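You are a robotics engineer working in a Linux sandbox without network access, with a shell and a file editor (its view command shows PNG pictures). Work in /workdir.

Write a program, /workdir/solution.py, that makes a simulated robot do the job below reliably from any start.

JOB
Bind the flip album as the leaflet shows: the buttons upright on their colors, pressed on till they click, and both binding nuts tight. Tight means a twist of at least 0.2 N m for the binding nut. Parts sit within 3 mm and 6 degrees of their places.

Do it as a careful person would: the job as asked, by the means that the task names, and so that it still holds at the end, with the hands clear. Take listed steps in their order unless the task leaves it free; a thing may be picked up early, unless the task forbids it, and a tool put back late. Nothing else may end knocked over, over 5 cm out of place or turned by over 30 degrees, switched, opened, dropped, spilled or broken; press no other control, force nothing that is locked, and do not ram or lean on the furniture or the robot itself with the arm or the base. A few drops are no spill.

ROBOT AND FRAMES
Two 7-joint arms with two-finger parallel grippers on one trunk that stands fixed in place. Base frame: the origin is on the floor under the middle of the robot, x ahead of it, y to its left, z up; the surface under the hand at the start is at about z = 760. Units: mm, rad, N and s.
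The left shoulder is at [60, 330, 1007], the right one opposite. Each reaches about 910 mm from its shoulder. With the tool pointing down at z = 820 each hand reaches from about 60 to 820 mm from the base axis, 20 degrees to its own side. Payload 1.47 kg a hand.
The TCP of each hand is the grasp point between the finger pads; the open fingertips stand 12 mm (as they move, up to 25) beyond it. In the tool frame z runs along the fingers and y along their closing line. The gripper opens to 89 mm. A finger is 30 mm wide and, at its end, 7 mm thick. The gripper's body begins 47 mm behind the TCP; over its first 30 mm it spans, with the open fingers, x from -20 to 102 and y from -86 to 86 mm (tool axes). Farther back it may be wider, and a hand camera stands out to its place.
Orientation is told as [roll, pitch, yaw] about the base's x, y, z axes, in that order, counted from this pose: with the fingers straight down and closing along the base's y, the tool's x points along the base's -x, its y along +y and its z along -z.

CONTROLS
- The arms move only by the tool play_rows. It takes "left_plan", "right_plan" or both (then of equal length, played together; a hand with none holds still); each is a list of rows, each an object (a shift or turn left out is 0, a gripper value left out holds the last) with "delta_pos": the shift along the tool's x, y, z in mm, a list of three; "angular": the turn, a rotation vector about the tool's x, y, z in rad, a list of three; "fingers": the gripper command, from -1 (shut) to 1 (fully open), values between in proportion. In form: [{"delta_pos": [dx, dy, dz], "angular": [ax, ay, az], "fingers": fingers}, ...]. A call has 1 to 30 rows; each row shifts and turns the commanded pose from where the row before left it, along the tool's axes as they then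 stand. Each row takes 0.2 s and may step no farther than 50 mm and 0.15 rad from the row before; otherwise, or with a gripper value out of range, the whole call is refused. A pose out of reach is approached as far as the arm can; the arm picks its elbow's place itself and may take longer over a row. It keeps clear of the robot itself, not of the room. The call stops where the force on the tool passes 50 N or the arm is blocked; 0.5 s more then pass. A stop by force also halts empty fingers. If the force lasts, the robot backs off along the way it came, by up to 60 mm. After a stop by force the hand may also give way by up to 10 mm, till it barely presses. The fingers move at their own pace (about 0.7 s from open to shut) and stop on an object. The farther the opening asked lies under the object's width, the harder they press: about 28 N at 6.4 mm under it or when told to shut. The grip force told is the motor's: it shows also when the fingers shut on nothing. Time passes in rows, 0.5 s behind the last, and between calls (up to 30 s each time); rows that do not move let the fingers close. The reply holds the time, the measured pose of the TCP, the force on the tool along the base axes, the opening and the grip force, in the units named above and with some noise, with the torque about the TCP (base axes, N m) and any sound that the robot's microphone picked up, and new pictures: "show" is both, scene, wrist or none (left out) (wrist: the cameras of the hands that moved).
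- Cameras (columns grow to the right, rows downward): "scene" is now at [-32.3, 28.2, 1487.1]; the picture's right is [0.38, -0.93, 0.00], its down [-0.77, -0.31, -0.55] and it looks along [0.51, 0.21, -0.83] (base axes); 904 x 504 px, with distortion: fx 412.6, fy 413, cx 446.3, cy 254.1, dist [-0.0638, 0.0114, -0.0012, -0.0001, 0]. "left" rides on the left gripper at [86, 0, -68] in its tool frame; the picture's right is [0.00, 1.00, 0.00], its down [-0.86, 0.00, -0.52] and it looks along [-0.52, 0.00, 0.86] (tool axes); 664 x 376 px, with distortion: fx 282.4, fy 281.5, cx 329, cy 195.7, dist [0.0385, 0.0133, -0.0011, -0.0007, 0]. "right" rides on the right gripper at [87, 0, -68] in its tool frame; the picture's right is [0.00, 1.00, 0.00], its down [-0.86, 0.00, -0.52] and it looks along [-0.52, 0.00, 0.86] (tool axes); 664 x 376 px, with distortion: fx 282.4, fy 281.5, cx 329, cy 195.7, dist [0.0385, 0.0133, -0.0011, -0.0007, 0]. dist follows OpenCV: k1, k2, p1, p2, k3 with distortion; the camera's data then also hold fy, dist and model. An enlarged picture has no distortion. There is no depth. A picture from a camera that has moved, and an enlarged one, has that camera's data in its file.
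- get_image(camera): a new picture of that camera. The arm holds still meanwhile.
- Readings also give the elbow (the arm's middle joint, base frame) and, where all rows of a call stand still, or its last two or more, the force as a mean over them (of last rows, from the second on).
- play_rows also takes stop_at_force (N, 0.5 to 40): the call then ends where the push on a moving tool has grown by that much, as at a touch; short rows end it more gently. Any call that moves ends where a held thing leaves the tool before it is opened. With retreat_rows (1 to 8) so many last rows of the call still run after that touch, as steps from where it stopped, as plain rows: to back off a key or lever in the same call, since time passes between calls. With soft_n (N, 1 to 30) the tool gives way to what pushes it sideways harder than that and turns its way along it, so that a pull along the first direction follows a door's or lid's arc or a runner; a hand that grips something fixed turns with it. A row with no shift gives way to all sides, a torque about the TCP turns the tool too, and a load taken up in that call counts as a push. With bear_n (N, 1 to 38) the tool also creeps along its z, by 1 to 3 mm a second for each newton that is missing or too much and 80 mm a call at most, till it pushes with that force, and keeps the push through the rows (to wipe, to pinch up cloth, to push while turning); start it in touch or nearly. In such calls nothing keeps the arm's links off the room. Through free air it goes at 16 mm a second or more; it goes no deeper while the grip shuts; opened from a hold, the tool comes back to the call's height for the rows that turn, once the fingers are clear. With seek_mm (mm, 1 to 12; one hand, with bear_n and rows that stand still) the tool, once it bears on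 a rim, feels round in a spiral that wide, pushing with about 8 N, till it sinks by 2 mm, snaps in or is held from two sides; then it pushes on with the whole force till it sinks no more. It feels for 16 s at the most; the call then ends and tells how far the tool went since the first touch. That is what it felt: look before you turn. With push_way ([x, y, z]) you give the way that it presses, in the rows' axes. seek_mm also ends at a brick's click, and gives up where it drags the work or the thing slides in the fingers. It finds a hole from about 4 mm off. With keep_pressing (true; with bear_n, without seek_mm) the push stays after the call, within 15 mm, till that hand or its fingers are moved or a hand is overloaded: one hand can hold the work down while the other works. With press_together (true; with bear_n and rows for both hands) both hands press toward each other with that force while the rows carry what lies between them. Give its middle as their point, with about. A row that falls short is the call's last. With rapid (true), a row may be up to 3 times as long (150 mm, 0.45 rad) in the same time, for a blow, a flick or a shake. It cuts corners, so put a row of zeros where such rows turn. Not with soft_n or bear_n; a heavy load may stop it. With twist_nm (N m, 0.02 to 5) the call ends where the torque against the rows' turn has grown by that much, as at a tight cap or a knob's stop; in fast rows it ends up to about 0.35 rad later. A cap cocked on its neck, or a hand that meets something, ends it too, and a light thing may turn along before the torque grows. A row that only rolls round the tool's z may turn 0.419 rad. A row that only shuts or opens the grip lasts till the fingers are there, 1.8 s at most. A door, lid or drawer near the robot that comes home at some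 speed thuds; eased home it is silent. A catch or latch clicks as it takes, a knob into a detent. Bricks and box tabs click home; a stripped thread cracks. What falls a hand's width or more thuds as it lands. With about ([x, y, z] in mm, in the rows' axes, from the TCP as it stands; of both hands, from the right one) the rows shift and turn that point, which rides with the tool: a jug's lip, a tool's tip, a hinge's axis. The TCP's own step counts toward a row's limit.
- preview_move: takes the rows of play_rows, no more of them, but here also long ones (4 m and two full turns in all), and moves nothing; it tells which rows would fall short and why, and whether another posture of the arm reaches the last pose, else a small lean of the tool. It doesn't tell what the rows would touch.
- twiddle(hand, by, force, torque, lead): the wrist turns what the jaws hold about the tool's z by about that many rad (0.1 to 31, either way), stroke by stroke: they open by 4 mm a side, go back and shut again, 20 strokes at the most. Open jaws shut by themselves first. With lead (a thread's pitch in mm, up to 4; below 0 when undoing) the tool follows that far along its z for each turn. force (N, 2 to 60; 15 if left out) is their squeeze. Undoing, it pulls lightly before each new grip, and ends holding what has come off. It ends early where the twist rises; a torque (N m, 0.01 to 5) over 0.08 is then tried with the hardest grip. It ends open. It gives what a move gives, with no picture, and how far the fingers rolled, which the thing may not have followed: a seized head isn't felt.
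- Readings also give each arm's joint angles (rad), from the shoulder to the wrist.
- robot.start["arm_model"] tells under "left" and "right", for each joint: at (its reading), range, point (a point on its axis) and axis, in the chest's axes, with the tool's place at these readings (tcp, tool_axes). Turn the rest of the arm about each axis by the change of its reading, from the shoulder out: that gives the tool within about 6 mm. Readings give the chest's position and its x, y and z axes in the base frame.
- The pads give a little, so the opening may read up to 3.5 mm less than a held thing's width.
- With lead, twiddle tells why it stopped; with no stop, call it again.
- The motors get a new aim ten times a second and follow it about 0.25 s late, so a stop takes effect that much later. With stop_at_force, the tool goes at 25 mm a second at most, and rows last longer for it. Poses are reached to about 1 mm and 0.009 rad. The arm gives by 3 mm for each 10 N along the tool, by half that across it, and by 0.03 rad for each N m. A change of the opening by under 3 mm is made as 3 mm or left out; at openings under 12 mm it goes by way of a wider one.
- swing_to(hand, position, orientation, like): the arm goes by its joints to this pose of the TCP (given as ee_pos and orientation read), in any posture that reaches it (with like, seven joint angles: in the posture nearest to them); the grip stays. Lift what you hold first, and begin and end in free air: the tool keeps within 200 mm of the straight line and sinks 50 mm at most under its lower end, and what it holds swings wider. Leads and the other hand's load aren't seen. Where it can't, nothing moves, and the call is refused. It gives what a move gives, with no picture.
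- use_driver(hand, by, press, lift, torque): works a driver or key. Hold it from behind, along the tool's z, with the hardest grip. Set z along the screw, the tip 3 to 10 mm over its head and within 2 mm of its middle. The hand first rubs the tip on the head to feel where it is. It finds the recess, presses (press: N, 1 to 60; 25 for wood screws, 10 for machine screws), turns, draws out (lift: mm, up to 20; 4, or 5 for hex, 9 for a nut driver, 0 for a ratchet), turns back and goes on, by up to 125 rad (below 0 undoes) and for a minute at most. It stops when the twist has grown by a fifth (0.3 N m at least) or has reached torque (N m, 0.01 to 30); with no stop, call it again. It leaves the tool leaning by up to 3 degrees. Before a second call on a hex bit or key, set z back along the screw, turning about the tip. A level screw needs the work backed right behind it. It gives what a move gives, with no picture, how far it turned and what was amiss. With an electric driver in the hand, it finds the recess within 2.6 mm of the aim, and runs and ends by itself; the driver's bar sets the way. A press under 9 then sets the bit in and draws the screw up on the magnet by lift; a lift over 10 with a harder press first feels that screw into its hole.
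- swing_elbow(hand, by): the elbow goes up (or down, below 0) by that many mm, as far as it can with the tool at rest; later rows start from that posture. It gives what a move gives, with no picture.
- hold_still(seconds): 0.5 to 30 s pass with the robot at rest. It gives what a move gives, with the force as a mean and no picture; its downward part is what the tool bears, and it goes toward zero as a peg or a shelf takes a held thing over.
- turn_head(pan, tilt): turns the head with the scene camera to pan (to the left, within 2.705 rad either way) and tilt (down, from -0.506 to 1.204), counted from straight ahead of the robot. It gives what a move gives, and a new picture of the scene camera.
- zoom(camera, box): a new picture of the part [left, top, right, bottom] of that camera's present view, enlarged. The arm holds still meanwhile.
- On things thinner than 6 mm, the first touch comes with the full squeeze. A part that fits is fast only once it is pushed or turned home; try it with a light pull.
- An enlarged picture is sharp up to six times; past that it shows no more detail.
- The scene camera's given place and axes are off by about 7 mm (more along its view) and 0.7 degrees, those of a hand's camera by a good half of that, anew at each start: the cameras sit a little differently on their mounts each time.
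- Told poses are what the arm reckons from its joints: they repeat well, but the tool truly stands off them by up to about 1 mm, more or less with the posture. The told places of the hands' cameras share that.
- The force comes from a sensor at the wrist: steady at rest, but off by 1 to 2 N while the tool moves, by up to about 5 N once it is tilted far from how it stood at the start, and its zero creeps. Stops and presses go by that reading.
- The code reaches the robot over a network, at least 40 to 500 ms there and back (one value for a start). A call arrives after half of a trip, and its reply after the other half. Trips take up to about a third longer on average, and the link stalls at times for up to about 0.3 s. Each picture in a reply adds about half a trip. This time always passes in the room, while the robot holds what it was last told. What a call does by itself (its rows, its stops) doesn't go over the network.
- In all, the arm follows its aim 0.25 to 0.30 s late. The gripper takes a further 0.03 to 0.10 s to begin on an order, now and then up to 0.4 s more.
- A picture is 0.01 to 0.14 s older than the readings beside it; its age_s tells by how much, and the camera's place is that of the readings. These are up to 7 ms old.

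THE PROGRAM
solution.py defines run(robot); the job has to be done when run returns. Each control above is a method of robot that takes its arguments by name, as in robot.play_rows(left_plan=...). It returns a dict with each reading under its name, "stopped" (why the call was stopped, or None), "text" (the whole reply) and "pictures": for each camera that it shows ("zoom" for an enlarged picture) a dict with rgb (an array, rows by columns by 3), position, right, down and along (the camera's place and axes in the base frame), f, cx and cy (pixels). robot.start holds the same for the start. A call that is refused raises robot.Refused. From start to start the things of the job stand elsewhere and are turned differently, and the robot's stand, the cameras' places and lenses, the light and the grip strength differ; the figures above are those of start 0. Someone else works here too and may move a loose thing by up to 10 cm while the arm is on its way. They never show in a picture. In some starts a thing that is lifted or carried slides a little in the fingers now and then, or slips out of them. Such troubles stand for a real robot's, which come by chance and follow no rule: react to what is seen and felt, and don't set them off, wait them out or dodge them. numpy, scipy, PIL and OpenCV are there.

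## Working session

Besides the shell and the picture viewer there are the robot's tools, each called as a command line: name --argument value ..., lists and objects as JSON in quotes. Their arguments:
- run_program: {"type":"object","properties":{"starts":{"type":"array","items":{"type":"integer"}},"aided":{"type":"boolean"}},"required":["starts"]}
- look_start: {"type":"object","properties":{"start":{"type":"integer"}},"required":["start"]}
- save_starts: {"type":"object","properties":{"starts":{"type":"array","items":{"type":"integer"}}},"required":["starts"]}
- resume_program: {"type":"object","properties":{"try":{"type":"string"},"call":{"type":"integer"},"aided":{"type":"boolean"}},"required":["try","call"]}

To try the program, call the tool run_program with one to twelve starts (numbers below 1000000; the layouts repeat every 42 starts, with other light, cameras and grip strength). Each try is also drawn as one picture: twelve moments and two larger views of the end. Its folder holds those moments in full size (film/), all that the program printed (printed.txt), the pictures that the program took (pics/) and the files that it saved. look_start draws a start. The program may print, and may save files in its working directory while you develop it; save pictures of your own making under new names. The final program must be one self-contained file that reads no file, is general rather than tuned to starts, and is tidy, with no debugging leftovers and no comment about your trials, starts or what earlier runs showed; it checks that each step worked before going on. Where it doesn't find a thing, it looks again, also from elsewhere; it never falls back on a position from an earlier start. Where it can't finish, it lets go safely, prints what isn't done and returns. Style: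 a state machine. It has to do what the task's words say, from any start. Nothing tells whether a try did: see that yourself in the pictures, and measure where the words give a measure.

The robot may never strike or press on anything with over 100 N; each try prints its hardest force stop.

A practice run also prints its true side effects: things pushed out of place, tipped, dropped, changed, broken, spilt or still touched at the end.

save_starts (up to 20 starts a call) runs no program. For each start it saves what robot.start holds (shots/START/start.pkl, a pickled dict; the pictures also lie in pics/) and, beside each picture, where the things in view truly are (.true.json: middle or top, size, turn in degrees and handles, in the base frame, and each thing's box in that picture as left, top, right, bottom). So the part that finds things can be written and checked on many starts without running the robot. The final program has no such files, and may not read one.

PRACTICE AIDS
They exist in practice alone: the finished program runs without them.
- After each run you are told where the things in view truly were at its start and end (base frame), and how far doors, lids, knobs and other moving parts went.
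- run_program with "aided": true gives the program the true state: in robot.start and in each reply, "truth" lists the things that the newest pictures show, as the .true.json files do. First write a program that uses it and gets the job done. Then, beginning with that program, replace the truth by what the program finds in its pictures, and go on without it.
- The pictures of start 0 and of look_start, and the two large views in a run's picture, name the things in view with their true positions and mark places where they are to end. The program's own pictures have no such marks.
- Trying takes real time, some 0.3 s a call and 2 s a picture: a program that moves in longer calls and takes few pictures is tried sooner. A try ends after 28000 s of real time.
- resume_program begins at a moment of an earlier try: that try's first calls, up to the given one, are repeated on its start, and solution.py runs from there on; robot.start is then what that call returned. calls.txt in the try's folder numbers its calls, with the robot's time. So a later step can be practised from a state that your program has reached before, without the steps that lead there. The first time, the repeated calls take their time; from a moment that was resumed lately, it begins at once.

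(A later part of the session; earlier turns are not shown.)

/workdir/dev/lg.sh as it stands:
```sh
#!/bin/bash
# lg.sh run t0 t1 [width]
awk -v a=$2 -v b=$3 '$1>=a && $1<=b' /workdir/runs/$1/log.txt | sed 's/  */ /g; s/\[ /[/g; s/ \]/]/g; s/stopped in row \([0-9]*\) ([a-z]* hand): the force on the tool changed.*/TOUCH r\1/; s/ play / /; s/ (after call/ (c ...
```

```bash
cd /workdir; dev/lg.sh 062_start173 40 110 200 | cut -c1-170; echo; dev/lg.sh 062_start175 60 135 200 | cut -c1-170; cat dev/wrap.py; cat dev/sv.py
```

```text
 46.6 c21 r 30 [575.1 -192.9 911.] [-0.01 0. -1.84] F [-0.2 -0.1 -0.5] w 88.8 0.0 q [0.6 0.3 -0.3 1.9 0.1 1. -1.1] 
 47.9 c22 r 3 [592.6 -169.7 895.4] [-0.01 0. -1.56] F [-0.2 -0.1 -0.1] w 88.8 0.1 
 48.7 c23 r 1 [592.5 -169.8 895.7] [-0.01 0. -1.56] F [-0.2 0. -0.2] w 88.8 0.0 
 50.1 c25 r 1 [592.4 -169.8 895.7] [-0.01 0. -1.56] F [-0.2 0.2 -0.2] w 50.1 0.0 
 51.5 c27 r 1 [592.4 -169.8 895.7] [-0.01 0. -1.56] F [-0.2 0. -0.2] w 20.1 0.1 
 51.5 !! SETBACK the right camera does not show its fingers clearly
 51.5 RECOVER step 0 (c 28)
 51.5 CHOOSE step 0 (c 28)
 51.5 plan spacer right BIND gap 12 w 14 G [0. 4. 18.96] yaw 90.0 lean [-10.3 0.] tool [624.37 -236.99 799.96] yaw 88.1 lean [-10.3 0.3] goal [645.01 79.04 786.8] yaw 179
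 51.5 LOOK step 0 (c 28)
 53.4 c29 r 4 [593.3 -169.6 895.8] [0. 0. -1.37] F [-0.2 0.1 -0.1] w 20.1 0.1 
 54.8 c30 r 1 [593. -169.6 895.8] [-0.01 0. -1.37] F [-0.2 0. -0.1] w 88.8 0.0 
 56.2 c32 r 1 [593.1 -169.6 895.8] [-0.01 0. -1.37] F [-0.2 0.1 -0.2] w 50.1 0.1 
 57.4 c34 r 1 [593.1 -169.6 895.8] [-0.01 0. -1.37] F [-0.3 0.1 -0.1] w 20.1 0.0 
 57.4 !! SETBACK the right camera does not show its fingers clearly
 57.4 RECOVER step 0 (c 35)
 57.4 CHOOSE step 0 (c 35)
 57.4 plan spacer right BIND gap 12 w 14 G [0. 4. 18.96] yaw 90.0 lean [-10.3 0.] tool [624.37 -236.99 799.96] yaw 88.1 lean [-10.3 0.3] goal [645.01 79.04 786.8] yaw 179
 57.4 LOOK step 0 (c 35)
 59.2 c36 r 4 [593.2 -170.1 895.8] [-0.01 0. -1.17] F [-0.2 0.2 -0.2] w 20.1 0.1 
 60.7 c37 r 1 [593.2 -170.1 895.9] [-0.01 0. -1.17] F [-0.3 0.2 0.] w 88.8 0.1 
 62.0 c39 r 1 [593.2 -170.1 895.8] [-0.01 0. -1.17] F [-0.2 0.1 -0.1] w 50.1 0.1 
 63.5 c41 r 1 [593.2 -170.1 895.9] [-0.01 0. -1.17] F [-0.2 0.2 0.] w 20.1 0.0 
 63.5 !! SETBACK the right camera does not show its fingers clearly
 63.5 RECOVER step 0 (c 42)
 63.5 CHOOSE step 0 (c 42)
 63.5 plan spacer right BIND gap 12 w 14 G [0. 4. 18.96] yaw 90.0 lean [-10.3 0.] tool [624.37 -236.99 799.96] yaw 88.1 lean [-10.3 0.3] goal [645.01 79.04 786.8] yaw 179
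 63.5 LOOK step 0 (c 42)
 65.3 c43 r 4 [594.6 -170.8 895.7] [-0.01 0. -0.97] F [-0.3 0.2 -0.3] w 20.1 0.0 
 66.7 c44 r 1 [594.5 -170.9 895.6] [-0.01 0. -0.97] F [-0.3 0.3 -0.2] w 88.8 0.1 
 68.1 c46 r 1 [594.5 -170.9 895.5] [-0.01 0. -0.97] F [-0.3 0.2 -0.2] w 49.5 0.0 
 69.5 c48 r 1 [594.5 -170.9 895.6] [-0.01 0. -0.97] F [-0.3 0.2 -0.2] w 19.5 0.1 
 69.5 !! SETBACK the right camera does not show its fingers clearly
 69.5 RECOVER step 0 (c 49)
 75.0 c50 r 22 [329.7 -540. 1060.6] [-0. -0. -1.92] F [-0.1 0.4 -0.3] w 19.5 0.0 q [0. -0.6 -0.5 2.2 -0.3 1.4 -1.6] 
 76.0 c51 swin r 0 [329.9 -539.7 1060.2] [-0. -0. -1.92] F [-0.1 0.3 -0.1] w 19.5 0.0 
 76.0 CHOOSE step 0 (c 51)
 76.0 plan spacer right BIND gap 12 w 14 G [0. 4. 18.96] yaw 90.0 lean [-10.3 0.] tool [624.37 -236.99 799.96] yaw 88.1 lean [-10.3 0.3] goal [645.01 79.04 786.8] yaw 179
 76.0 LOOK step 0 (c 51)
 81.2 c52 r 22 [596. -170.8 897.9] [0. 0. -0.77] F [0. 0.1 -0.2] w 19.5 0.0 q [0.4 0.4 -0.1 1.8 0.1 1. -2.1] 
 82.4 c53 r 1 [596. -170.8 898.] [0. -0. -0.77] F [-0.1 0.2 -0.2] w 88.8 0.0 
 83.8 c55 r 1 [596. -170.8 898.] [0. -0. -0.77] F [-0.2 0.1 -0.3] w 50.1 0.1 
 84.9 c57 r 1 [596. -170.8 898.] [0. -0. -0.77] F [-0.2 0.1 -0.2] w 20.1 0.0 
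 84.9 !! SETBACK the right camera does not show its fingers clearly
 84.9 RECOVER step 0 (c 58)
 84.9 CHOOSE step 0 (c 58)
 84.9 plan spacer right BIND gap 12 w 14 G [0. 4. 18.96] yaw 90.0 lean [-10.3 0.] tool [624.37 -236.99 799.96] yaw 88.1 lean [-10.3 0.3] goal [645.01 79.04 786.8] yaw 179
 84.9 LOOK step 0 (c 58)
 86.8 c59 r 4 [596.1 -170.8 896.8] [0. -0. -0.57] F [-0.1 0.2 -0.3] w 20.1 0.0 
 88.0 c60 r 1 [596.1 -170.9 896.7] [0. 0. -0.57] F [-0.2 0.1 -0.2] w 88.8 0.0 
 89.4 c62 r 1 [596.1 -170.9 896.7] [0. 0. -0.57] F [-0.1 0.1 -0.1] w 50.1 0.1 
 90.6 c64 r 1 [596.1 -170.9 896.7] [0. 0. -0.57] F [-0.2 0.1 -0.1] w 20.1 0.1 
 98.0 c66 r 30 [624.1 -219.5 891.4] [-0.01 -0. 1.67] F [-0.4 0.2 -0.4] w 69.6 0.0 q [0.8 0.5 -0.7 1.7 0.4 1.1 1.4] 
 99.0 c67 r 2 [625. -220.9 891.4] [-0.01 -0. 1.54] F [-0.4 0.2 -0.1] w 69.6 0.0 
 99.0 measure#5 spacer 0.88 shift [0.67 0.39 -0.96] tilt 1 [624.86 -240.59 780.04] yaw 0.0 lean [-0.1 -0.9] | err [-0.1 -0.59 -0.96] true yaw -90.0 tilt 0
 99.0 CHOOSE step 0 (c 68)
 99.0 plan spacer right BIND gap 12 w 14 G [0. 4. 18.96] yaw 90.0 lean [-10.3 0.] tool [624.8 -236.96 799.96] yaw 90.0 lean [-10.3 -0.] goal [645.01 79.04 786.8] yaw 179.
 99.0 PICK step 0 (c 68)
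 101.5 c69 r 5 [625.2 -237.2 828.6] [0. 0.17 1.57] F [-0.4 0.2 -0.3] w 26.1 0.0 
 103.9 c70 r 9 3.0 [625.1 -236.7 821.5] [-0. 0.18 1.57] F [-0.2 0.3 -0.2] w 26.1 0.1 
 106.2 c71 r 8 3.0 [625.5 -236.5 812.1] [-0. 0.18 1.57] F [-0.2 0.4 -0.3] w 26.1 0.0 
 108.4 c72 r 8 3.0 [625.5 -236. 799.7] [-0. 0.18 1.57] F [-0.1 0.3 -0.4] w 26.1 0.0 
 109.4 c73 r 1 [625.4 -236. 799.6] [-0. 0.18 1.57] F [-0.2 0.3 -0.3] w 14.1 17.7 

 64.5 c21 r 18 [544.5 -268.6 895.3] [-0. -0.01 -1.57] F [-0.3 0.2 0.1] w 88.8 0.0 q [0.3 0.1 -0.2 2.1 0. 0.9 -1.5] 
 65.6 c22 r 1 [544.4 -268.8 895.6] [0. -0.01 -1.57] F [-0.2 0. 0.] w 88.8 0.1 
 67.6 c24 r 1 [544.4 -268.9 895.6] [0. -0.01 -1.57] F [-0.3 0.2 0.] w 50.1 0.0 
 69.7 c26 r 1 [544.4 -268.8 895.5] [0. -0.01 -1.57] F [-0.3 0.2 0.] w 20.0 0.0 
 69.7 !! SETBACK the right camera does not show its fingers clearly
 69.7 RECOVER step 0 (c 27)
 69.7 CHOOSE step 0 (c 27)
 69.7 plan spacer right BIND gap 12 w 14 G [0. 0. 19.32] yaw 90.0 lean [0. 0.] tool [576.45 -340.3 800.32] yaw 88.5 lean [0. 0.] goal [596.14 -20.21 786.8] yaw 0.1 lean [
 69.7 LOOK step 0 (c 27)
 72.2 c28 r 4 [546.4 -271. 895.9] [0.01 0. -1.37] F [-0.3 0.1 0.] w 20.0 0.2 
 73.9 c29 r 1 [546.4 -271. 895.8] [0.01 0. -1.37] F [-0.2 -0.2 0.] w 88.8 0.0 
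 75.9 c31 r 1 [546.4 -271. 895.8] [0.01 0. -1.37] F [-0.4 0. 0.] w 49.7 0.1 
 78.0 c33 r 1 [546.4 -271. 895.8] [0.01 0. -1.37] F [-0.4 -0.1 0.] w 19.6 0.1 
 78.0 !! SETBACK the right camera does not show its fingers clearly
 78.0 RECOVER step 0 (c 34)
 78.0 CHOOSE step 0 (c 34)
 78.0 plan spacer right BIND gap 12 w 14 G [0. 0. 19.32] yaw 90.0 lean [0. 0.] tool [576.45 -340.3 800.32] yaw 88.5 lean [0. 0.] goal [596.14 -20.21 786.8] yaw 0.1 lean [
 78.0 LOOK step 0 (c 34)
 80.5 c35 r 4 [546.7 -270.1 896.2] [0. 0. -1.17] F [-0.5 0. -0.2] w 19.6 0.0 
 82.2 c36 r 1 [546.8 -270. 896.2] [0. 0. -1.17] F [-0.5 0.1 -0.1] w 88.4 0.1 
 84.3 c38 r 1 [546.8 -270. 896.2] [0. 0. -1.17] F [-0.4 0.1 -0.1] w 49.7 0.2 
 86.3 c40 r 1 [546.8 -270. 896.2] [0. 0. -1.17] F [-0.5 0.1 0.] w 19.6 0.1 
 86.3 !! SETBACK the right camera does not show its fingers clearly
 86.3 RECOVER step 0 (c 41)
 86.3 CHOOSE step 0 (c 41)
 86.3 plan spacer right BIND gap 12 w 14 G [0. 0. 19.32] yaw 90.0 lean [0. 0.] tool [576.45 -340.3 800.32] yaw 88.5 lean [0. 0.] goal [596.14 -20.21 786.8] yaw 0.1 lean [
 86.3 LOOK step 0 (c 41)
 88.8 c42 r 4 [546.8 -269.9 896.2] [0. 0. -0.97] F [-0.4 0.1 0.] w 19.6 0.0 
 90.5 c43 r 1 [546.8 -270. 896.1] [0. 0. -0.97] F [-0.4 0.1 0.] w 88.4 0.1 
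 92.6 c45 r 1 [546.8 -270. 896.1] [0. 0. -0.97] F [-0.2 0.1 0.] w 49.7 0.0 
 94.4 c47 r 1 [546.8 -270. 896.1] [0. 0. -0.97] F [-0.4 0.2 0.1] w 19.6 0.1 
 94.4 !! SETBACK the right camera does not show its fingers clearly
 94.4 RECOVER step 0 (c 48)
 99.6 c49 r 18 [330. -541.3 1059.5] [0. 0.01 -1.8] F [-0.1 0.1 0.] w 19.6 0.1 q [-0.2 -0.5 -0.4 2.2 -0.2 1.4 -1.8] 
 100.8 c50 swin r 0 [330.3 -539.6 1059.6] [0. -0. -1.8] F [-0.5 -0.2 -0.1] w 19.6 0.1 
 100.8 CHOOSE step 0 (c 50)
 100.8 plan spacer right BIND gap 12 w 14 G [0. 0. 19.32] yaw 90.0 lean [0. 0.] tool [576.45 -340.3 800.32] yaw 88.5 lean [0. 0.] goal [596.14 -20.21 786.8] yaw 0.1 lean 
 100.8 LOOK step 0 (c 50)
 105.5 c51 r 18 [544.9 -269.7 897.4] [0. 0.01 -0.77] F [-0.2 -0.2 0.4] w 19.6 0.1 q [0.3 0.1 -0.1 2.1 0. 0.9 -2.3] 
 107.2 c52 r 1 [545. -269.9 897.5] [0. 0.01 -0.77] F [-0.3 -0.2 0.5] w 88.4 0.0 
 109.2 c54 r 1 [545. -269.9 897.4] [0. 0.01 -0.77] F [-0.2 -0.2 0.4] w 49.7 0.1 
 111.3 c56 r 1 [545. -269.9 897.5] [0. 0.01 -0.77] F [-0.2 -0.2 0.6] w 19.6 0.1 
 111.3 !! SETBACK the right camera does not show its fingers clearly
 111.3 RECOVER step 0 (c 57)
 111.3 CHOOSE step 0 (c 57)
 111.3 plan spacer right BIND gap 12 w 14 G [0. 0. 19.32] yaw 90.0 lean [0. 0.] tool [576.45 -340.3 800.32] yaw 88.5 lean [0. 0.] goal [596.14 -20.21 786.8] yaw 0.1 lean 
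 111.3 LOOK step 0 (c 57)
 113.8 c58 r 4 [545. -269.8 896.3] [0.01 0. -0.57] F [-0.7 -0.1 0.1] w 19.6 0.1 
 115.5 c59 r 1 [545.3 -269.9 896.4] [0.01 0. -0.57] F [-0.7 -0.1 0.3] w 88.4 0.0 
 117.6 c61 r 1 [545.3 -269.9 896.4] [0.01 0. -0.57] F [-0.5 -0.1 0.2] w 49.7 0.1 
 119.6 c63 r 1 [545.3 -269.9 896.4] [0.01 0. -0.57] F [-0.5 0. 0.1] w 19.6 0.0 
 127.8 c65 r 30 [575.6 -318.8 890.6] [0. -0. 1.68] F [-0.6 -0.1 0.] w 69.5 0.1 q [0.5 0.3 -0.5 2. 0.2 0.9 1.4] 
 129.1 c66 r 2 [576.4 -320.1 890.3] [0. -0. 1.54] F [-0.4 -0.1 0.1] w 69.5 0.1 
 129.1 measure#5 spacer 0.88 shift [-1.22 0.65 -0.9] tilt 0 [575.22 -339.64 780.1] yaw -0.1 lean [-0.1 -0.1] | err [0.22 0.36 -0.9] true yaw -90.0 tilt 0
 129.1 CHOOSE step 0 (c 67)
 129.1 plan spacer right BIND gap 12 w 14 G [0. 0. 19.32] yaw 90.0 lean [0. 0.] tool [575.25 -340. 800.32] yaw 89.9 lean [0. 0.] goal [596.14 -20.21 786.8] yaw 0.1 lean [
 129.1 PICK step 0 (c 67)
 132.3 c68 r 5 [574.8 -340.2 829.3] [0. -0. 1.57] F [-0.4 0.1 0.1] w 25.6 0.0 
 135.0 c69 r 9 3.0 [575.1 -339.9 820.5] [0. -0. 1.57] F [-0.3 -0.1 0.1] w 25.6 0.2 


# ================================================================ development wrapper
import pickle, time, traceback, builtins
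print = builtins.print
np.set_printoptions(precision=2, suppress=True, linewidth=220)
_log = open('log.txt', 'w')
_job = None
_views = []
def log(*a):
    builtins.print(f"{_job.link.now['t']:7.1f}", *a, file=_log, flush=True)
def desc(T): return f'{T[:3,3]} yaw {np.degrees(yaw_of(T)):.1f} lean {np.round(np.degrees(lean_of(T)[:2]),1)}'
def truth_of(part):
    n = part.kind.name
    tt = [t for t in (_job.link.now.get('truth') or []) if t['name'].split()[0] == n.split()[0] or n in t['name']]
    if not tt: return ''
    c = part.middle + (part.pose[:3, 2] * 3 if 'page' in n else part.pose[:3, 2] * 2.2 if 'cover' in n else 0)
    t = min(tt, key=lambda t: np.linalg.norm(c - t['centre']))
    return f"| err {c - t['centre']} true yaw {t['yaw']} tilt {t['tilt']}"
def keep(tag, view, kind, T):
    _views.append(dict(tag=tag, t=_job.link.now['t'], jpg=cv2.imencode('.png', view.rgb)[1], camera=view.camera, f=view.f, centre=view.centre,
                       hidden=cv2.imencode('.png', view.hidden)[1], kind=kind, T=T, done=_job.bench.done, album=_job.bench.album, truth=_job.link.now.get('truth'), tool=_job.hand.pose, opening=_job.hand.opening))
_measure, _find_album, _sightings, _find_mark = measure, find_album, sightings, find_mark
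_quiet = [False]
def measure(view, part, *a, **k):
    s = _measure(view, part, *a, **k)
    if not _quiet[0]:
        d = np.linalg.inv(part.pose) @ s.part.pose
        log(f'   measure#{len(_views)}', part.kind.name, f'{s.score:.2f}', 'shift', s.part.pose[:3, 3] - part.pose[:3, 3], f'turn {np.degrees(turn_of(d))}', desc(s.part.pose), truth_of(s.part))
        keep('measure', view, part.kind.name, (part.pose, s.part.pose))
    return s
_measure_loose = measure_loose
def measure_loose(view, part):
    q, _quiet[0] = _quiet[0], True
    try: s = _measure_loose(view, part)
    finally: _quiet[0] = q
    if not q:
        log(f'   measure#{len(_views)}', part.kind.name, f'{s.score:.2f}', 'shift', s.part.middle - part.middle, f'tilt {np.degrees(tilt_of(s.part.pose)):.0f}', desc(s.part.pose), truth_of(s.part))
        keep('measure', view, part.kind.name, (part.pose, s.part.pose))
    return s
def find_mark(hand, outline, T, *within):
    global locate
    l0 = locate
    def l1(view, *a, **k):
        o = l0(view, *a, **k)
        log(f'   mark#{len(_views)} {o[1]:.2f} shift', o[0][:3, 3] - T[:3, 3]); keep('mark', view, outline.__name__, (T, o[0])); return o
    locate = l1
    try: return _find_mark(hand, outline, T, *within)
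    finally: locate = l0
def find_album(hand, bench, within):
    T = _find_album(hand, bench, within)
    log('   album shift', T[:3, 3] - bench.album[:3, 3], desc(T))
    return T
_refine = refine
def refine(views, outline, T, spread, reaches):
    o = _refine(views, outline, T, spread, reaches)
    if tuple(reaches) == (0.8, 0.5, 0.3):
        k = _job.hand.load.kind
        log(f'   holes#{len(_views)} {o[1]:.2f} shift', o[0][:3, 3] - T[:3, 3], 'turn', np.degrees(turn_of(np.linalg.inv(T) @ o[0])), truth_of(Part(k, o[0])))
        for v in views: keep('holes', v, k.name, (T, o[0]))
    return o
def sightings(charts, wanted, known):
    _quiet[0] = True
    try: out = _sightings(charts, wanted, known)
    finally: _quiet[0] = False
    log(f'   sightings#{len(_views)}', len(out), 'of', sum(wanted.values()), 'missing', [k.name for k in wanted - Counter(s.part.kind for s in out)])
    for s in out:
        if len(out) < 6 or s.part.kind.round: log('      ', s.part.kind.name, f'{s.score:.2f}', desc(np.linalg.inv(_job.bench.board) @ s.part.pose), f'tilt {np.degrees(tilt_of(s.part.pose)):.0f}')
    for c in charts: keep('chart', c.view, 'chart', (c.relief.board, c.frame))
    return out
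_find_fallen = find_fallen
def find_fallen(chart, part, known, roll):
    view = chart.view
    out = _find_fallen(chart, part, known, roll)
    for s in out: log(f'   fallen#{len(_views)}', part.kind.name, f'{s.score:.2f}', 'shift', s.part.middle - part.middle, desc(s.part.pose), truth_of(s.part))
    keep('fallen', view, part.kind.name, (part.pose, out[0].part.pose if out else part.pose))
    return out
def run(robot):
    global _job, print
    job = _job = Job(robot)
    call = job.link.call
    ncalls = [0]
    def logged(control, **k):
        r = call(control, **k); ncalls[0] += 1
        h = next((n for n in ('left', 'right') if n + '_plan' in k or k.get('hand') == n), None)
        if h:
            log(f'      c{ncalls[0]}', control[:4], h[0], len(k.get(h + '_plan', [])), k.get('stop_at_force', k.get('twist_nm', '')), np.array(r[h + '_ee_pos']), np.array(r[h + '_orientation']), 'F', np.array(r[h + '_ft_force']), 'w', r[h + '_gripper_width'], r[h + '_grasp_force'],
                r.get('heard') or '', f"q {np.round(r[h + '_joint angles'], 1)}" if len(k.get(h + '_plan', [])) > 10 or control == 'swing_elbow' else '', f"Tz {r[h + '_torque'][2]}" if job.bench and job.bench.done > 15 else '', r.get('fingers rolled', ''), (r['stopped'] or '')[:110])
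        return r
    job.link.call = logged
    def traced(name):
        f = getattr(job, name)
        def g():
            log(name.upper(), f'step {job.bench.done if job.bench else -1} (after call {ncalls[0]})')
            t0 = time.process_time()
            try: nxt = f()
            except Setback as e:
                log('!! SETBACK', e)
                if 'no way' in str(e):
                    b = job.bench; P = lambda ps: [(p.kind.name, p.pose) for p in ps]
                    pickle.dump(dict(board=b.board, album=b.album, done=b.done, wall=b.wall, loose=P(b.loose), risers=P(b.risers), part=P([job.last_seen]), now={k: v for k, v in job.link.now.items() if k != 'pictures'}), open(f"noway{int(job.link.now['t'])}.pkl", 'wb'))
                raise
            if name == 'choose' and job.plan and job.bench.done < 18:
                p = job.plan; g_ = p.grasp
                log('   plan', p.part.kind.name, g_.hand.name, p.way.upper(), 'gap', g_.gap, 'w', g_.width, 'G', desc(g_.tool @ DOWN), 'tool', desc(p.part.pose @ g_.tool @ DOWN), 'goal', desc(p.goal), f'cpu {time.process_time()-t0:.1f}')
            if name == 'calibrate': pass
            return nxt
        return g
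    for name in 'survey register choose look drag pick carry unload slide set_down align insert press push swivel start_nut tighten let_go check search recover give_up finish'.split():
        if hasattr(job, name): setattr(job, name, traced(name))
    print_ = print
    print = lambda *a: None if str(a[0]).startswith('Setback') else print_(*a)
    try: job.run()
    except Exception:
        log(traceback.format_exc()); print(traceback.format_exc()[-600:])
    log('END', job.bench and job.bench.done)
    pickle.dump(_views, open('views.pkl', 'wb'))
"""sv.py run ids... : draw kept views"""
from lib import *
KINDS={k.name:k for k in [BACK_COVER,*SHEETS,*BUTTONS,SPACER,WASHER,NUT]}
def views(run): return pickle.load(open(f'/workdir/runs/{run}/views.pkl','rb'))
def mk(d):
    v=View.__new__(View); v.rgb=cv2.imdecode(d['jpg'],1); v.hidden=cv2.imdecode(d['hidden'],0); v.camera=d['camera']; v.f=d['f']; v.centre=d['centre']
    v.size=np.array(v.rgb.shape[1::-1]); v.tone=toned(v.rgb,1.0); return v
def bench_of(d):
    b=Bench(levelled(d['album'],BOARD_Z)); b.album=d['album']; b.done=d['done']; return b
def picture(d,T=None):
    v=mk(d); T=d['T'][1] if T is None else T
    if d['tag']=='mark': im=draw(v,T,lambda _,e:globals()[d['kind']](e))
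    elif d['kind']=='chart': im=(255*(v.rgb/255.)**0.7).astype(np.uint8)
    else: im=draw(v,T,lambda _,e:(KINDS[d['kind']].shape if tilt_of(T)>0.7 and KINDS[d['kind']].topples else KINDS[d['kind']].outline)(e))
    im[(v.hidden>0)&(cv2.erode(v.hidden,np.ones((3,3)))==0)]=(255,0,255)
    return im
if __name__=='__main__':
    ims=[]
    for a in sys.argv[1:]:
        if '_' in a: V=views(a)
        else: ims.append(picture(V[int(a)]))
    grid(ims,2)
```

```bash
cd /workdir; cat src/15_outline.py src/20_view.py; ls runs/062_start175/pics | head -60; cat dev/lib.py
```

```text
# ---------------------------------------------------------------- outlines (points, tangents) and solids

def joined(*outlines):
    return tuple(np.vstack(group) for group in zip(*outlines))


def line(a, b, pitch=2.0):
    a, b = np.array(a, float), np.array(b, float)
    length = np.linalg.norm(b - a)
    n = max(1, round(length / pitch))
    return a + (np.arange(n)[:, None] + 0.5) / n * (b - a), np.tile((b - a) / length, (n, 1))


def polygon(corners, pitch=0.55):
    points = np.array([(*map(float, corner.split(',')), 0) for corner in corners.split()])
    return joined(*(line(a, b, pitch) for a, b in zip(points, np.roll(points, 1, 0))))


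def arc(x, y, z, radius, middle=0.0, half=np.pi, pitch=1.0):
    n = max(6, round(2 * half * radius / pitch))
    a = middle + half * (2 * (np.arange(n) + 0.5) / n - 1)
    return (np.c_[x + radius * np.cos(a), y + radius * np.sin(a), np.full(n, z)],
            np.c_[-np.sin(a), np.cos(a), np.zeros(n)])


def box(x, y, z, half_x, half_y, corner=3.0, pitch=2.0, eye=None, depth=0.0):
    """A level rectangle; with eye and depth, the silhouette of the block under it."""
    sides = []
    for s in (-1, 1):
        zx, zy = (z - depth * (eye is not None and s * (eye[k] - (x, y)[k]) > (half_x, half_y)[k]) for k in (0, 1))
        sides += [line((x + s * half_x, y - half_y + corner, zx), (x + s * half_x, y + half_y - corner, zx), pitch),
                  line((x - half_x + corner, y + s * half_y, zy), (x + half_x - corner, y + s * half_y, zy), pitch)]
    return joined(*sides)


def facing(eye, x, y, radius):
    """The middle and the half width (angles) of the side of an upright cylinder that shows from eye."""
    away = np.hypot(eye[0] - x, eye[1] - y)
    return np.arctan2(eye[1] - y, eye[0] - x), np.arccos(min(0.99, radius / max(away, 1e-6)))


def flanks(eye, x, y, top, bottom, radius):
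    """The two lines that bound an upright cylinder as seen from eye."""
    toward, half = facing(eye, x, y, radius)
    spots = [(x + radius * np.cos(toward + s * half), y + radius * np.sin(toward + s * half)) for s in (-1, 1)]
    return joined(*(line((*spot, top), (*spot, bottom), 1.0) for spot in spots))


def drum(eye, radius, top, bottom):
    """The silhouette of a cylinder about the z axis."""
    toward, half = facing(eye, 0, 0, radius)
    rims = [arc(0, 0, z, radius, toward + np.pi, np.pi - half) if shown else arc(0, 0, z, radius, toward, half)
            for z, shown in ((top, eye[2] > top), (bottom, eye[2] < bottom))]
    return joined(*rims, flanks(eye, 0, 0, top, bottom, radius))


def knurl(z, radius, middle=0.0, half=np.pi):
    """A toothed rim about the z axis."""
    a = np.arange(2 * NUT_TEETH + 1) * np.pi / NUT_TEETH
    corners = radius * (1 - 0.045 * (np.arange(len(a)) % 2))[:, None] * np.c_[np.cos(a), np.sin(a), 0 * a] + (0, 0, z)
    sides, shown = np.diff(corners, axis=0), np.abs(wrapped(a[1:] - middle)) <= half
    return (corners[:-1] + sides / 2)[shown], (sides / np.linalg.norm(sides, axis=1, keepdims=True))[shown]


def unhidden(outline, eye, drums, ways=(1,)):
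    """What shows of an outline from eye past these cylinders (radius, top, bottom) about the z axis.
    With ways (1, -1), what stands in front of them is left out as well: their silhouette remains."""
    points, tangents = outline
    rays = (eye - points) / np.linalg.norm(eye - points, axis=1, keepdims=True)
    x, y, z = (points + np.outer(ways, np.r_[0.6, span(1.3, 26, 1.5)]).reshape(-1, 1, 1) * rays).T
    hidden = np.any([(np.hypot(x, y) < radius) & (z < top) & (z > bottom) for radius, top, bottom in drums], axis=(0, 2))
    return points[~hidden], tangents[~hidden]


def span(low, high, pitch):
    return np.linspace(low, high, int(np.ceil(abs(high - low) / pitch)) + 1)


def lattice(xs, ys, zs):
    return np.stack(np.meshgrid(xs, ys, zs), -1).reshape(-1, 3)


def block(x, y, half_x, half_y, top, bottom=None):
    """Points that fill a block."""
    return lattice(span(x - half_x, x + half_x, 0.9), span(y - half_y, y + half_y, 0.9),
                   span(top, top if bottom is None else bottom, 3.0))


def cylinder(x, y, radius, top, bottom=None):
    points = block(x, y, radius, radius, top, bottom)
    return points[np.hypot(points[:, 0] - x, points[:, 1] - y) <= radius + 0.2]


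# ---------------------------------------------------------------- pictures and edge fitting

def told_camera(picture):
    u, _, v = np.linalg.svd(np.array([picture['right'], picture['down'], picture['along']]).T)
    T = pose(picture['position'])
    T[:3, :3] = u @ v
    return T


class View:
    """A picture, free of distortion, and the pose of the camera that took it."""

    def __init__(self, picture, camera=None):
        self.camera = told_camera(picture) if camera is None else camera
        self.f = picture['f']
        self.centre = np.array([picture['cx'], picture['cy']])
        self.rgb = np.ascontiguousarray(picture['rgb'])
        if picture.get('dist') is not None:
            lens = np.array([[self.f, 0, picture['cx']], [0, self.f, picture['cy']], [0, 0, 1]])
            actual = lens.copy()
            actual[1, 1] = picture.get('fy', self.f)
            self.rgb = cv2.undistort(self.rgb, actual, np.array(picture['dist'], float), None, lens)
        self.size = np.array(self.rgb.shape[1::-1])
        self.tone = toned(self.rgb, 1.0)
        self.hidden = np.zeros(self.rgb.shape[:2], np.uint8)

    def project(self, points):
        d = (np.asarray(points, float) - self.camera[:3, 3]) @ self.camera[:3, :3]
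        return d[..., :2] / np.maximum(d[..., 2:], 1.0) * self.f + self.centre

    def shows(self, uv, border=3):
        inside = np.all((uv >= border) & (uv < self.size - 1 - border), axis=-1)
        u, v = np.moveaxis(np.clip(uv, 0, self.size - 1).astype(int), -1, 0)
        return inside & (self.hidden[v, u] == 0)

    def hide(self, points):
        hull = cv2.convexHull(np.clip(self.project(points), -1e4, 1e4).astype(np.int32))
        cv2.fillConvexPoly(self.hidden, hull, 1)

    def slid(self, T, z):
        """The pose that looks the same as T but lies at height z."""
        ray = T[:3, 3] - self.camera[:3, 3]
        return shifted(T, ray * (z - T[2, 3]) / ray[2])

    def mm_per_pixel(self, point):
        return (point - self.camera[:3, 3]) @ self.camera[:3, 2] / self.f

    def flattened(self, T, half, step):
        """The plane z = 0 of T as seen from above (rows along x, columns along y), and where it shows."""
        xs, ys = (np.arange(-round(h / step), round(h / step) + 1) * step for h in half)
        uv = self.project(moved(T, np.stack(np.broadcast_arrays(xs[:, None], ys[None], 0.0), -1)))
        shrink = step / self.mm_per_pixel(T[:3, 3])
        source = cv2.GaussianBlur(self.rgb, (0, 0), 0.35 * shrink) if shrink > 1.5 else self.rgb
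        flat = cv2.remap(source, uv.astype(np.float32), None, cv2.INTER_LINEAR, borderMode=cv2.BORDER_REPLICATE)
        return flat, self.shows(uv)

    def edges(self, points, tangents, reach):
        """For each model point: the image normal, the offset along it to the best edge, whether the
        point is in sight, and how clear that edge is (0 to 1)."""
        uv = self.project(points)
        along = self.project(points + 0.01 * tangents) - uv
        along /= np.linalg.norm(along, axis=1, keepdims=True) + 1e-12
        normal = along[:, ::-1] * (1, -1)
        steps = np.arange(-reach - 1.5, reach + 1.6, 0.5)
        line = uv[:, None] + steps[None, :, None] * normal[:, None]
        profile = np.mean([cv2.remap(self.tone, (line + k * along[:, None]).astype(np.float32), None,
                                     cv2.INTER_LINEAR, borderMode=cv2.BORDER_REPLICATE)
                           for k in (-3, -1.5, 0, 1.5, 3)], axis=0)
        slope = np.linalg.norm(profile[:, 2:] - profile[:, :-2], axis=2)
        steps, middle = steps[2:-2], slope[:, 1:-1]
        peak = (middle >= slope[:, :-2]) & (middle >= slope[:, 2:]) & (middle > FAINTEST_EDGE)
        merit = peak * np.sqrt(middle) * np.exp(-(steps / reach) ** 2)
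        i, j = np.arange(len(uv)), merit.argmax(1)
        a, b, c = slope[i, j], slope[i, j + 1], slope[i, j + 2]
        offset = steps[j] + np.clip(0.25 * (a - c) / np.minimum(a - 2 * b + c, -1e-6), -0.5, 0.5)
        shown = self.shows(uv)
        return normal, offset, shown, (shown & (merit[i, j] > 0)) * b * b / (b * b + FAIR_EDGE ** 2)


def toned(rgb, blur):
    """Brightness on a scale on which edges in shadow count nearly as much as lit ones."""
    return cv2.GaussianBlur(16 * np.sqrt(rgb.astype(np.float32) + 4), (0, 0), blur)


def refine(views, outline, T, spread, reaches):
    """Fits the pose T of an outline to the edges in the views.

    outline(view, eye) gives points and tangents in the thing's frame; spread tells how far T may be off
    (three shifts, three turns); reaches are the search widths in mm. Returns the pose and the share of
    the outline that lies on edges.
    """
    spread = np.array(spread, float)
    nudges = np.eye(6) * (0.05, 0.05, 0.05, 0.001, 0.001, 0.001)
    x = np.zeros(6)
    for reach in (*reaches, reaches[-1]):
        now, columns = T @ pose(x[:3], x[3:]), []
        for view in views:
            points, tangents = outline(view, moved(np.linalg.inv(now), view.camera[:3, 3]))
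            pixels = max(2.0, reach / view.mm_per_pixel(now[:3, 3]))
            normal, *found = view.edges(moved(now, points), tangents @ now[:3, :3].T, pixels)
            uv = view.project(moved(now, points))
            slopes = [((view.project(moved(T @ pose(*np.split(x + n, 2)), points)) - uv) * normal).sum(1) / n.max()
                      for n in nudges]
            columns.append((np.array(slopes).T, *found))
        J, gap, shown, clear = map(np.concatenate, zip(*columns))
        if clear.sum() < 8:
            return T, 0.0
        step, scale = np.zeros(6), max(0.5, pixels / 4)
        for _ in range(6):
            weight = clear / (scale ** 2 + (gap - J @ step) ** 2)
            step = np.linalg.solve(J.T @ (J * weight[:, None]) + np.diag(spread ** -2),
                                   J.T @ (gap * weight) - x / spread ** 2)
        x += step
    on_edge = np.abs(gap - J @ step) < max(1.0, 0.15 / views[0].mm_per_pixel(T[:3, 3]))
    return T @ pose(x[:3], x[3:]), clear[on_edge].sum() / shown.sum()


def edge_field(flat, shown):
    """Edge directions (as the cosine and sine of the doubled angle), at about equal weight for all edges."""
    tone = toned(flat, 0.7)
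    dx, dy = (cv2.Sobel(tone, cv2.CV_32F, *order, scale=1 / 8) for order in ((0, 1), (1, 0)))
    weight = cv2.erode(shown.astype(np.uint8), np.ones((5, 5))) / ((dx * dx + dy * dy).sum(2) + CLEAR_EDGE ** 2)
    return [cv2.GaussianBlur((c.sum(2) * weight).astype(np.float32), (0, 0), 0.7)
            for c in (dx * dx - dy * dy, 2 * dx * dy)]


def match(field, step, outline, yaws, eye):
    """How well an outline, as it looks from eye, fits at each cell of an edge field, and at which yaw best."""
    best, best_yaw = np.full(field[0].shape, -1, np.float32), np.zeros(field[0].shape, np.float32)
    for yaw in yaws:
        spun = level(0, 0, 0, yaw)
        points, tangents = (a @ spun[:3, :3].T for a in outline(eye @ spun[:3, :3]))
        flat, ahead = ((eye + (p - eye) * np.clip(eye[2] / (eye[2] - p[:, 2:]), 0.5, 2))[:, :2]
                       for p in (points, points + 0.01 * tangents))
        angle = 2 * np.arctan2(*(ahead - flat).T[::-1]) + np.pi
        cells = np.round(flat / step).astype(int)
        half = np.abs(cells).max(0)
        score = 0
        for channel, weights in zip(field, (np.cos(angle), np.sin(angle))):
            kernel = np.zeros(2 * half + 1, np.float32)
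            np.add.at(kernel, tuple((cells + half).T), weights / len(points))
            score = score + cv2.filter2D(channel, -1, kernel, borderType=cv2.BORDER_CONSTANT)
        best_yaw[score > best] = yaw
        best = np.maximum(best, score)
    return best, best_yaw


def peaks(score, step, gap, count):
    """The highest places of a map, at least gap mm apart, as (score, x, y, cell) counted from its middle."""
    score, found = score.copy(), []
    for _ in range(count):
        cell = np.unravel_index(score.argmax(), score.shape)
        found.append((float(score[cell]), *((np.array(cell) - np.array(score.shape) // 2) * step), cell))
        cv2.circle(score, (int(cell[1]), int(cell[0])), int(gap / step), -9.0, -1)
    return found


def candidates(view, outline, guesses, within, yaws, step, count):
    """Searches round each guessed pose, in its plane, for so many matches. Returns their poses, best first."""
    finds = []
    for guess in guesses:
        eye = moved(np.linalg.inv(guess), view.camera[:3, 3])
        extent = np.max([np.abs(moved(level(0, 0, 0, yaw), outline(eye)[0])) for yaw in yaws], axis=(0, 1))
        field = edge_field(*view.flattened(guess, extent[:2] + extent[2] + within + 2, step))
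        score, yaw = match(field, step, outline, yaws, eye)
        near = tuple(slice(n // 2 - int(within / step), n // 2 + int(within / step) + 1) for n in score.shape)
        finds += [(value, guess @ level(x, y, 0, yaw[near][cell]))
                  for value, x, y, cell in peaks(score[near], step, 4 * step, count)]
    return [T for _, T in sorted(finds, key=lambda find: -find[0])]


def polished(view, outline, T, spread, step):
    """Fits a match that was found on a grid of that step. Returns pose and score."""
    return refine([view], lambda _, eye: outline(eye), T, spread, step * np.array([2.0, 1.4, 0.9, 0.7]))


def locate(view, outline, guesses, within, yaws, spread, step=0.6, tries=3):
    """The best fit (pose and score) round the guessed poses."""
    finds = candidates(view, outline, guesses, within, yaws, step, max(2, tries // len(guesses)))
    return max((polished(view, outline, T, spread, step) for T in finds[:tries]), key=lambda fit: fit[1])


000_left.json
000_left.png
000_right.json
000_right.png
000_scene.json
000_scene.png
006_scene.json
006_scene.png
007_zoom.json
007_zoom.png
008_zoom.json
008_zoom.png
009_zoom.json
009_zoom.png
010_zoom.json
010_zoom.png
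014_zoom.json
014_zoom.png
016_zoom.json
016_zoom.png
019_zoom.json
019_zoom.png
021_zoom.json
021_zoom.png
028_zoom.json
028_zoom.png
030_zoom.json
030_zoom.png
033_zoom.json
033_zoom.png
036_zoom.json
036_zoom.png
039_zoom.json
039_zoom.png
041_zoom.json
041_zoom.png
045_zoom.json
045_zoom.png
047_zoom.json
047_zoom.png
049_zoom.json
049_zoom.png
053_zoom.json
053_zoom.png
055_zoom.json
055_zoom.png
058_zoom.json
058_zoom.png
065_zoom.json
065_zoom.png
067_zoom.json
067_zoom.png
070_zoom.json
070_zoom.png
073_zoom.json
073_zoom.png
076_zoom.json
076_zoom.png
078_zoom.json
078_zoom.png
import sys,pickle,glob,time; sys.path.insert(0,'/workdir/dev')
import numpy as np, cv2
from scipy.spatial.transform import Rotation
from scipy import ndimage
from show import grid
np.set_printoptions(precision=2,suppress=True,linewidth=200)
FAINTEST_EDGE=0.8; FAIR_EDGE=3.0; CLEAR_EDGE=5.0
for f in sorted(glob.glob('/workdir/src/[0-9]*.py')): exec(compile(open(f).read(),f,'exec'))
def load(run,name='shots'): return pickle.load(open(f'/workdir/runs/{run}/{name}.pkl','rb'))
def draw(view,T,outline,im=None,col=(0,255,255),gam=0.7):
    im=(255*(view.rgb/255.)**gam).astype(np.uint8) if im is None else im
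    P,_=outline(view,moved(np.linalg.inv(T),view.camera[:3,3]))
    for u,v in view.project(moved(T,P)):
        if abs(u)<1e4 and abs(v)<1e4: cv2.circle(im,(int(u*16),int(v*16)),14,col,-1,cv2.LINE_AA,4)
    return im
def desc(T): return f'{T[:3,3]} yaw {np.degrees(yaw_of(T)):.1f} lean {np.degrees(lean_of(T)[:2])}'
_t=np.arcsin(0.5175)
MOUNT0=pose((86.55,0,-67.5)); MOUNT0[:3,:3]=np.array([[0,1,0],[-np.cos(_t),0,-np.sin(_t)],[-np.sin(_t),0,np.cos(_t)]]).T
def gridded(v,T,half,res,step=10,gam=0.7):
    im=(255*(v.flattened(T,half,res)[0]/255.)**gam).astype(np.uint8)[::-1,::-1].copy(); ov=im.copy(); H,W=im.shape[:2]
    for x in range(-int(half[0]//step)*step,int(half[0])+1,step):
        r=int(round(H//2-x/res)); cv2.line(ov,(0,r),(W,r),(0,255,255),1); cv2.putText(im,str(x),(0,r),0,0.4,(255,255,255))
    for y in range(-int(half[1]//step)*step,int(half[1])+1,step):
        r=int(round(W//2-y/res)); cv2.line(ov,(r,0),(r,H),(0,255,255),1); cv2.putText(im,str(y),(r,12),0,0.4,(255,255,255))
    return cv2.addWeighted(im,0.75,ov,0.25,0)
def C0():
    e=np.load('/workdir/dev/e0.npy'); M=MOUNT0.copy(); M[:3,3]=np.array([86.6,0,-67])+e[:3]+[0,0,1.25]; M[:3,:3]=cv2.Rodrigues(e[3:6])[0]@M[:3,:3]
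    N=MOUNT0.copy(); N[:3,3]=[86.6,0,-67]
    return np.linalg.inv(N)@M
```

```bash
cd /workdir/dev; cat ../runs/062_start175/calls.txt | sed -n 1,35p | cut -c1-120; cat ../runs/062_start175/pics/028_zoom.json; echo; cat c6.py | head -40; cat show.py; cat ../src/10_geometry.py
```

```text
1 3.7 s play_rows
2 4.8 s swing_to
3 8.3 s play_rows
4 10.1 s swing_to
5 10.5 s get_image
6 11.5 s zoom
7 12.1 s zoom
8 12.6 s zoom
9 13.2 s zoom
10 43.8 s play_rows
11 44.9 s play_rows
12 45.3 s zoom
13 47.0 s play_rows
14 47.4 s zoom
15 49.0 s play_rows
16 49.4 s zoom
17 51.4 s play_rows
18 51.8 s zoom
19 58.6 s play_rows
20 59.9 s swing_to
21 64.5 s play_rows
22 65.6 s play_rows
23 65.9 s zoom
24 67.6 s play_rows
25 68.0 s zoom
26 69.7 s play_rows
27 70.0 s zoom
28 72.2 s play_rows
29 73.9 s play_rows
30 74.2 s zoom
31 75.9 s play_rows
32 76.3 s zoom
33 78.0 s play_rows
34 78.3 s zoom
35 80.5 s play_rows
{"position": [544.4, -181.8, 962.9], "right": [1.0, 0.0025, -0.0002], "down": [0.0023, -0.853, 0.5219], "along": [0.0011, -0.5219, -0.853], "f": 451.1, "cx": 332.1, "cy": 92.1, "age_s": 0.028}
from lib import *
sh=load('014_start0'); ims=[]
for i in(1,3):
    v=View(sh[i][1]); l=sh[i][2]; tool=pose(l['left_ee_pos']); tool[:3,:3]=Rotation.from_euler('xyz',l['left_orientation']).as_matrix()@np.diag([-1,1,-1.])
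    T=pose(tool[:3,3]+[0,0,-25]); T[:3,:3]=np.array([[0,0,1],[1,0,0],[0,1,0]]).T
    ims.append(gridded(v,T@pose((50,0,0)),(70,105),0.25,10,0.5))
grid(ims,2)
import sys,pickle,numpy as np
from PIL import Image,ImageDraw
def grid(ims,cols=3,labels=None,out='/workdir/pics/m.png',w=None):
    ims=[Image.fromarray(i) for i in ims]
    if w: ims=[i.resize((w,int(i.height*w/i.width)),Image.LANCZOS) for i in ims]
    W=max(i.width for i in ims);H=max(i.height for i in ims)
    M=Image.new('RGB',(W*cols,H*((len(ims)+cols-1)//cols)))
    for k,i in enumerate(ims):
        if labels: ImageDraw.Draw(i).text((3,3),str(labels[k]),fill=(0,255,255))
        M.paste(i,((k%cols)*W,(k//cols)*H))
    M.save(out)
if __name__=='__main__':
    sh=pickle.load(open(f'/workdir/runs/{sys.argv[1]}/shots.pkl','rb'))
    idx=[int(a) for a in sys.argv[3:]]
    grid([sh[i][1]['rgb'] for i in idx],int(sys.argv[2]),idx)
# ---------------------------------------------------------------- poses (4 x 4, mm and rad)

def pose(place=(0, 0, 0), turn=(0, 0, 0)):
    """The pose with that origin, turned by that rotation vector."""
    T = np.eye(4)
    T[:3, :3] = cv2.Rodrigues(np.array(turn, float))[0]
    T[:3, 3] = place
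    return T


def level(x, y, z, yaw=0.0):
    return pose((x, y, z), (0, 0, yaw))


def shifted(T, by):
    return pose(by) @ T


def turned(T, pivot, turn):
    return pose(pivot, turn) @ shifted(T, -pivot)


def moved(T, points):
    return np.asarray(points, float) @ T[:3, :3].T + T[:3, 3]


def turn_of(T):
    return Rotation.from_matrix(T[:3, :3]).as_rotvec()


def yaw_of(T):
    """The turn about the vertical that is left once the lean of a z-up pose is taken out."""
    return np.arctan2(T[1, 0] - T[0, 1], T[0, 0] + T[1, 1])


def lean_of(T):
    """The level rotation vector that tips the vertical onto the pose's z."""
    return turn_of(T @ pose(turn=(0, 0, -yaw_of(T))))


def tilt_of(T):
    return np.arccos(np.clip(T[2, 2], -1, 1))


def wrapped(angle):
    return (angle + np.pi) % (2 * np.pi) - np.pi


def apart(A, B):
    """The level distance between two poses."""
    return np.hypot(*(A[:2, 3] - B[:2, 3]))


def levelled(T, z=None):
    return level(T[0, 3], T[1, 3], T[2, 3] if z is None else z, yaw_of(T))


def raised(T, by):
    return shifted(T, (0, 0, by))


def ring(radius, count):
    """Level vectors of that length, evenly all round."""
    return [radius * np.array([np.cos(a), np.sin(a), 0]) for a in np.arange(count) * 2 * np.pi / count]
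```

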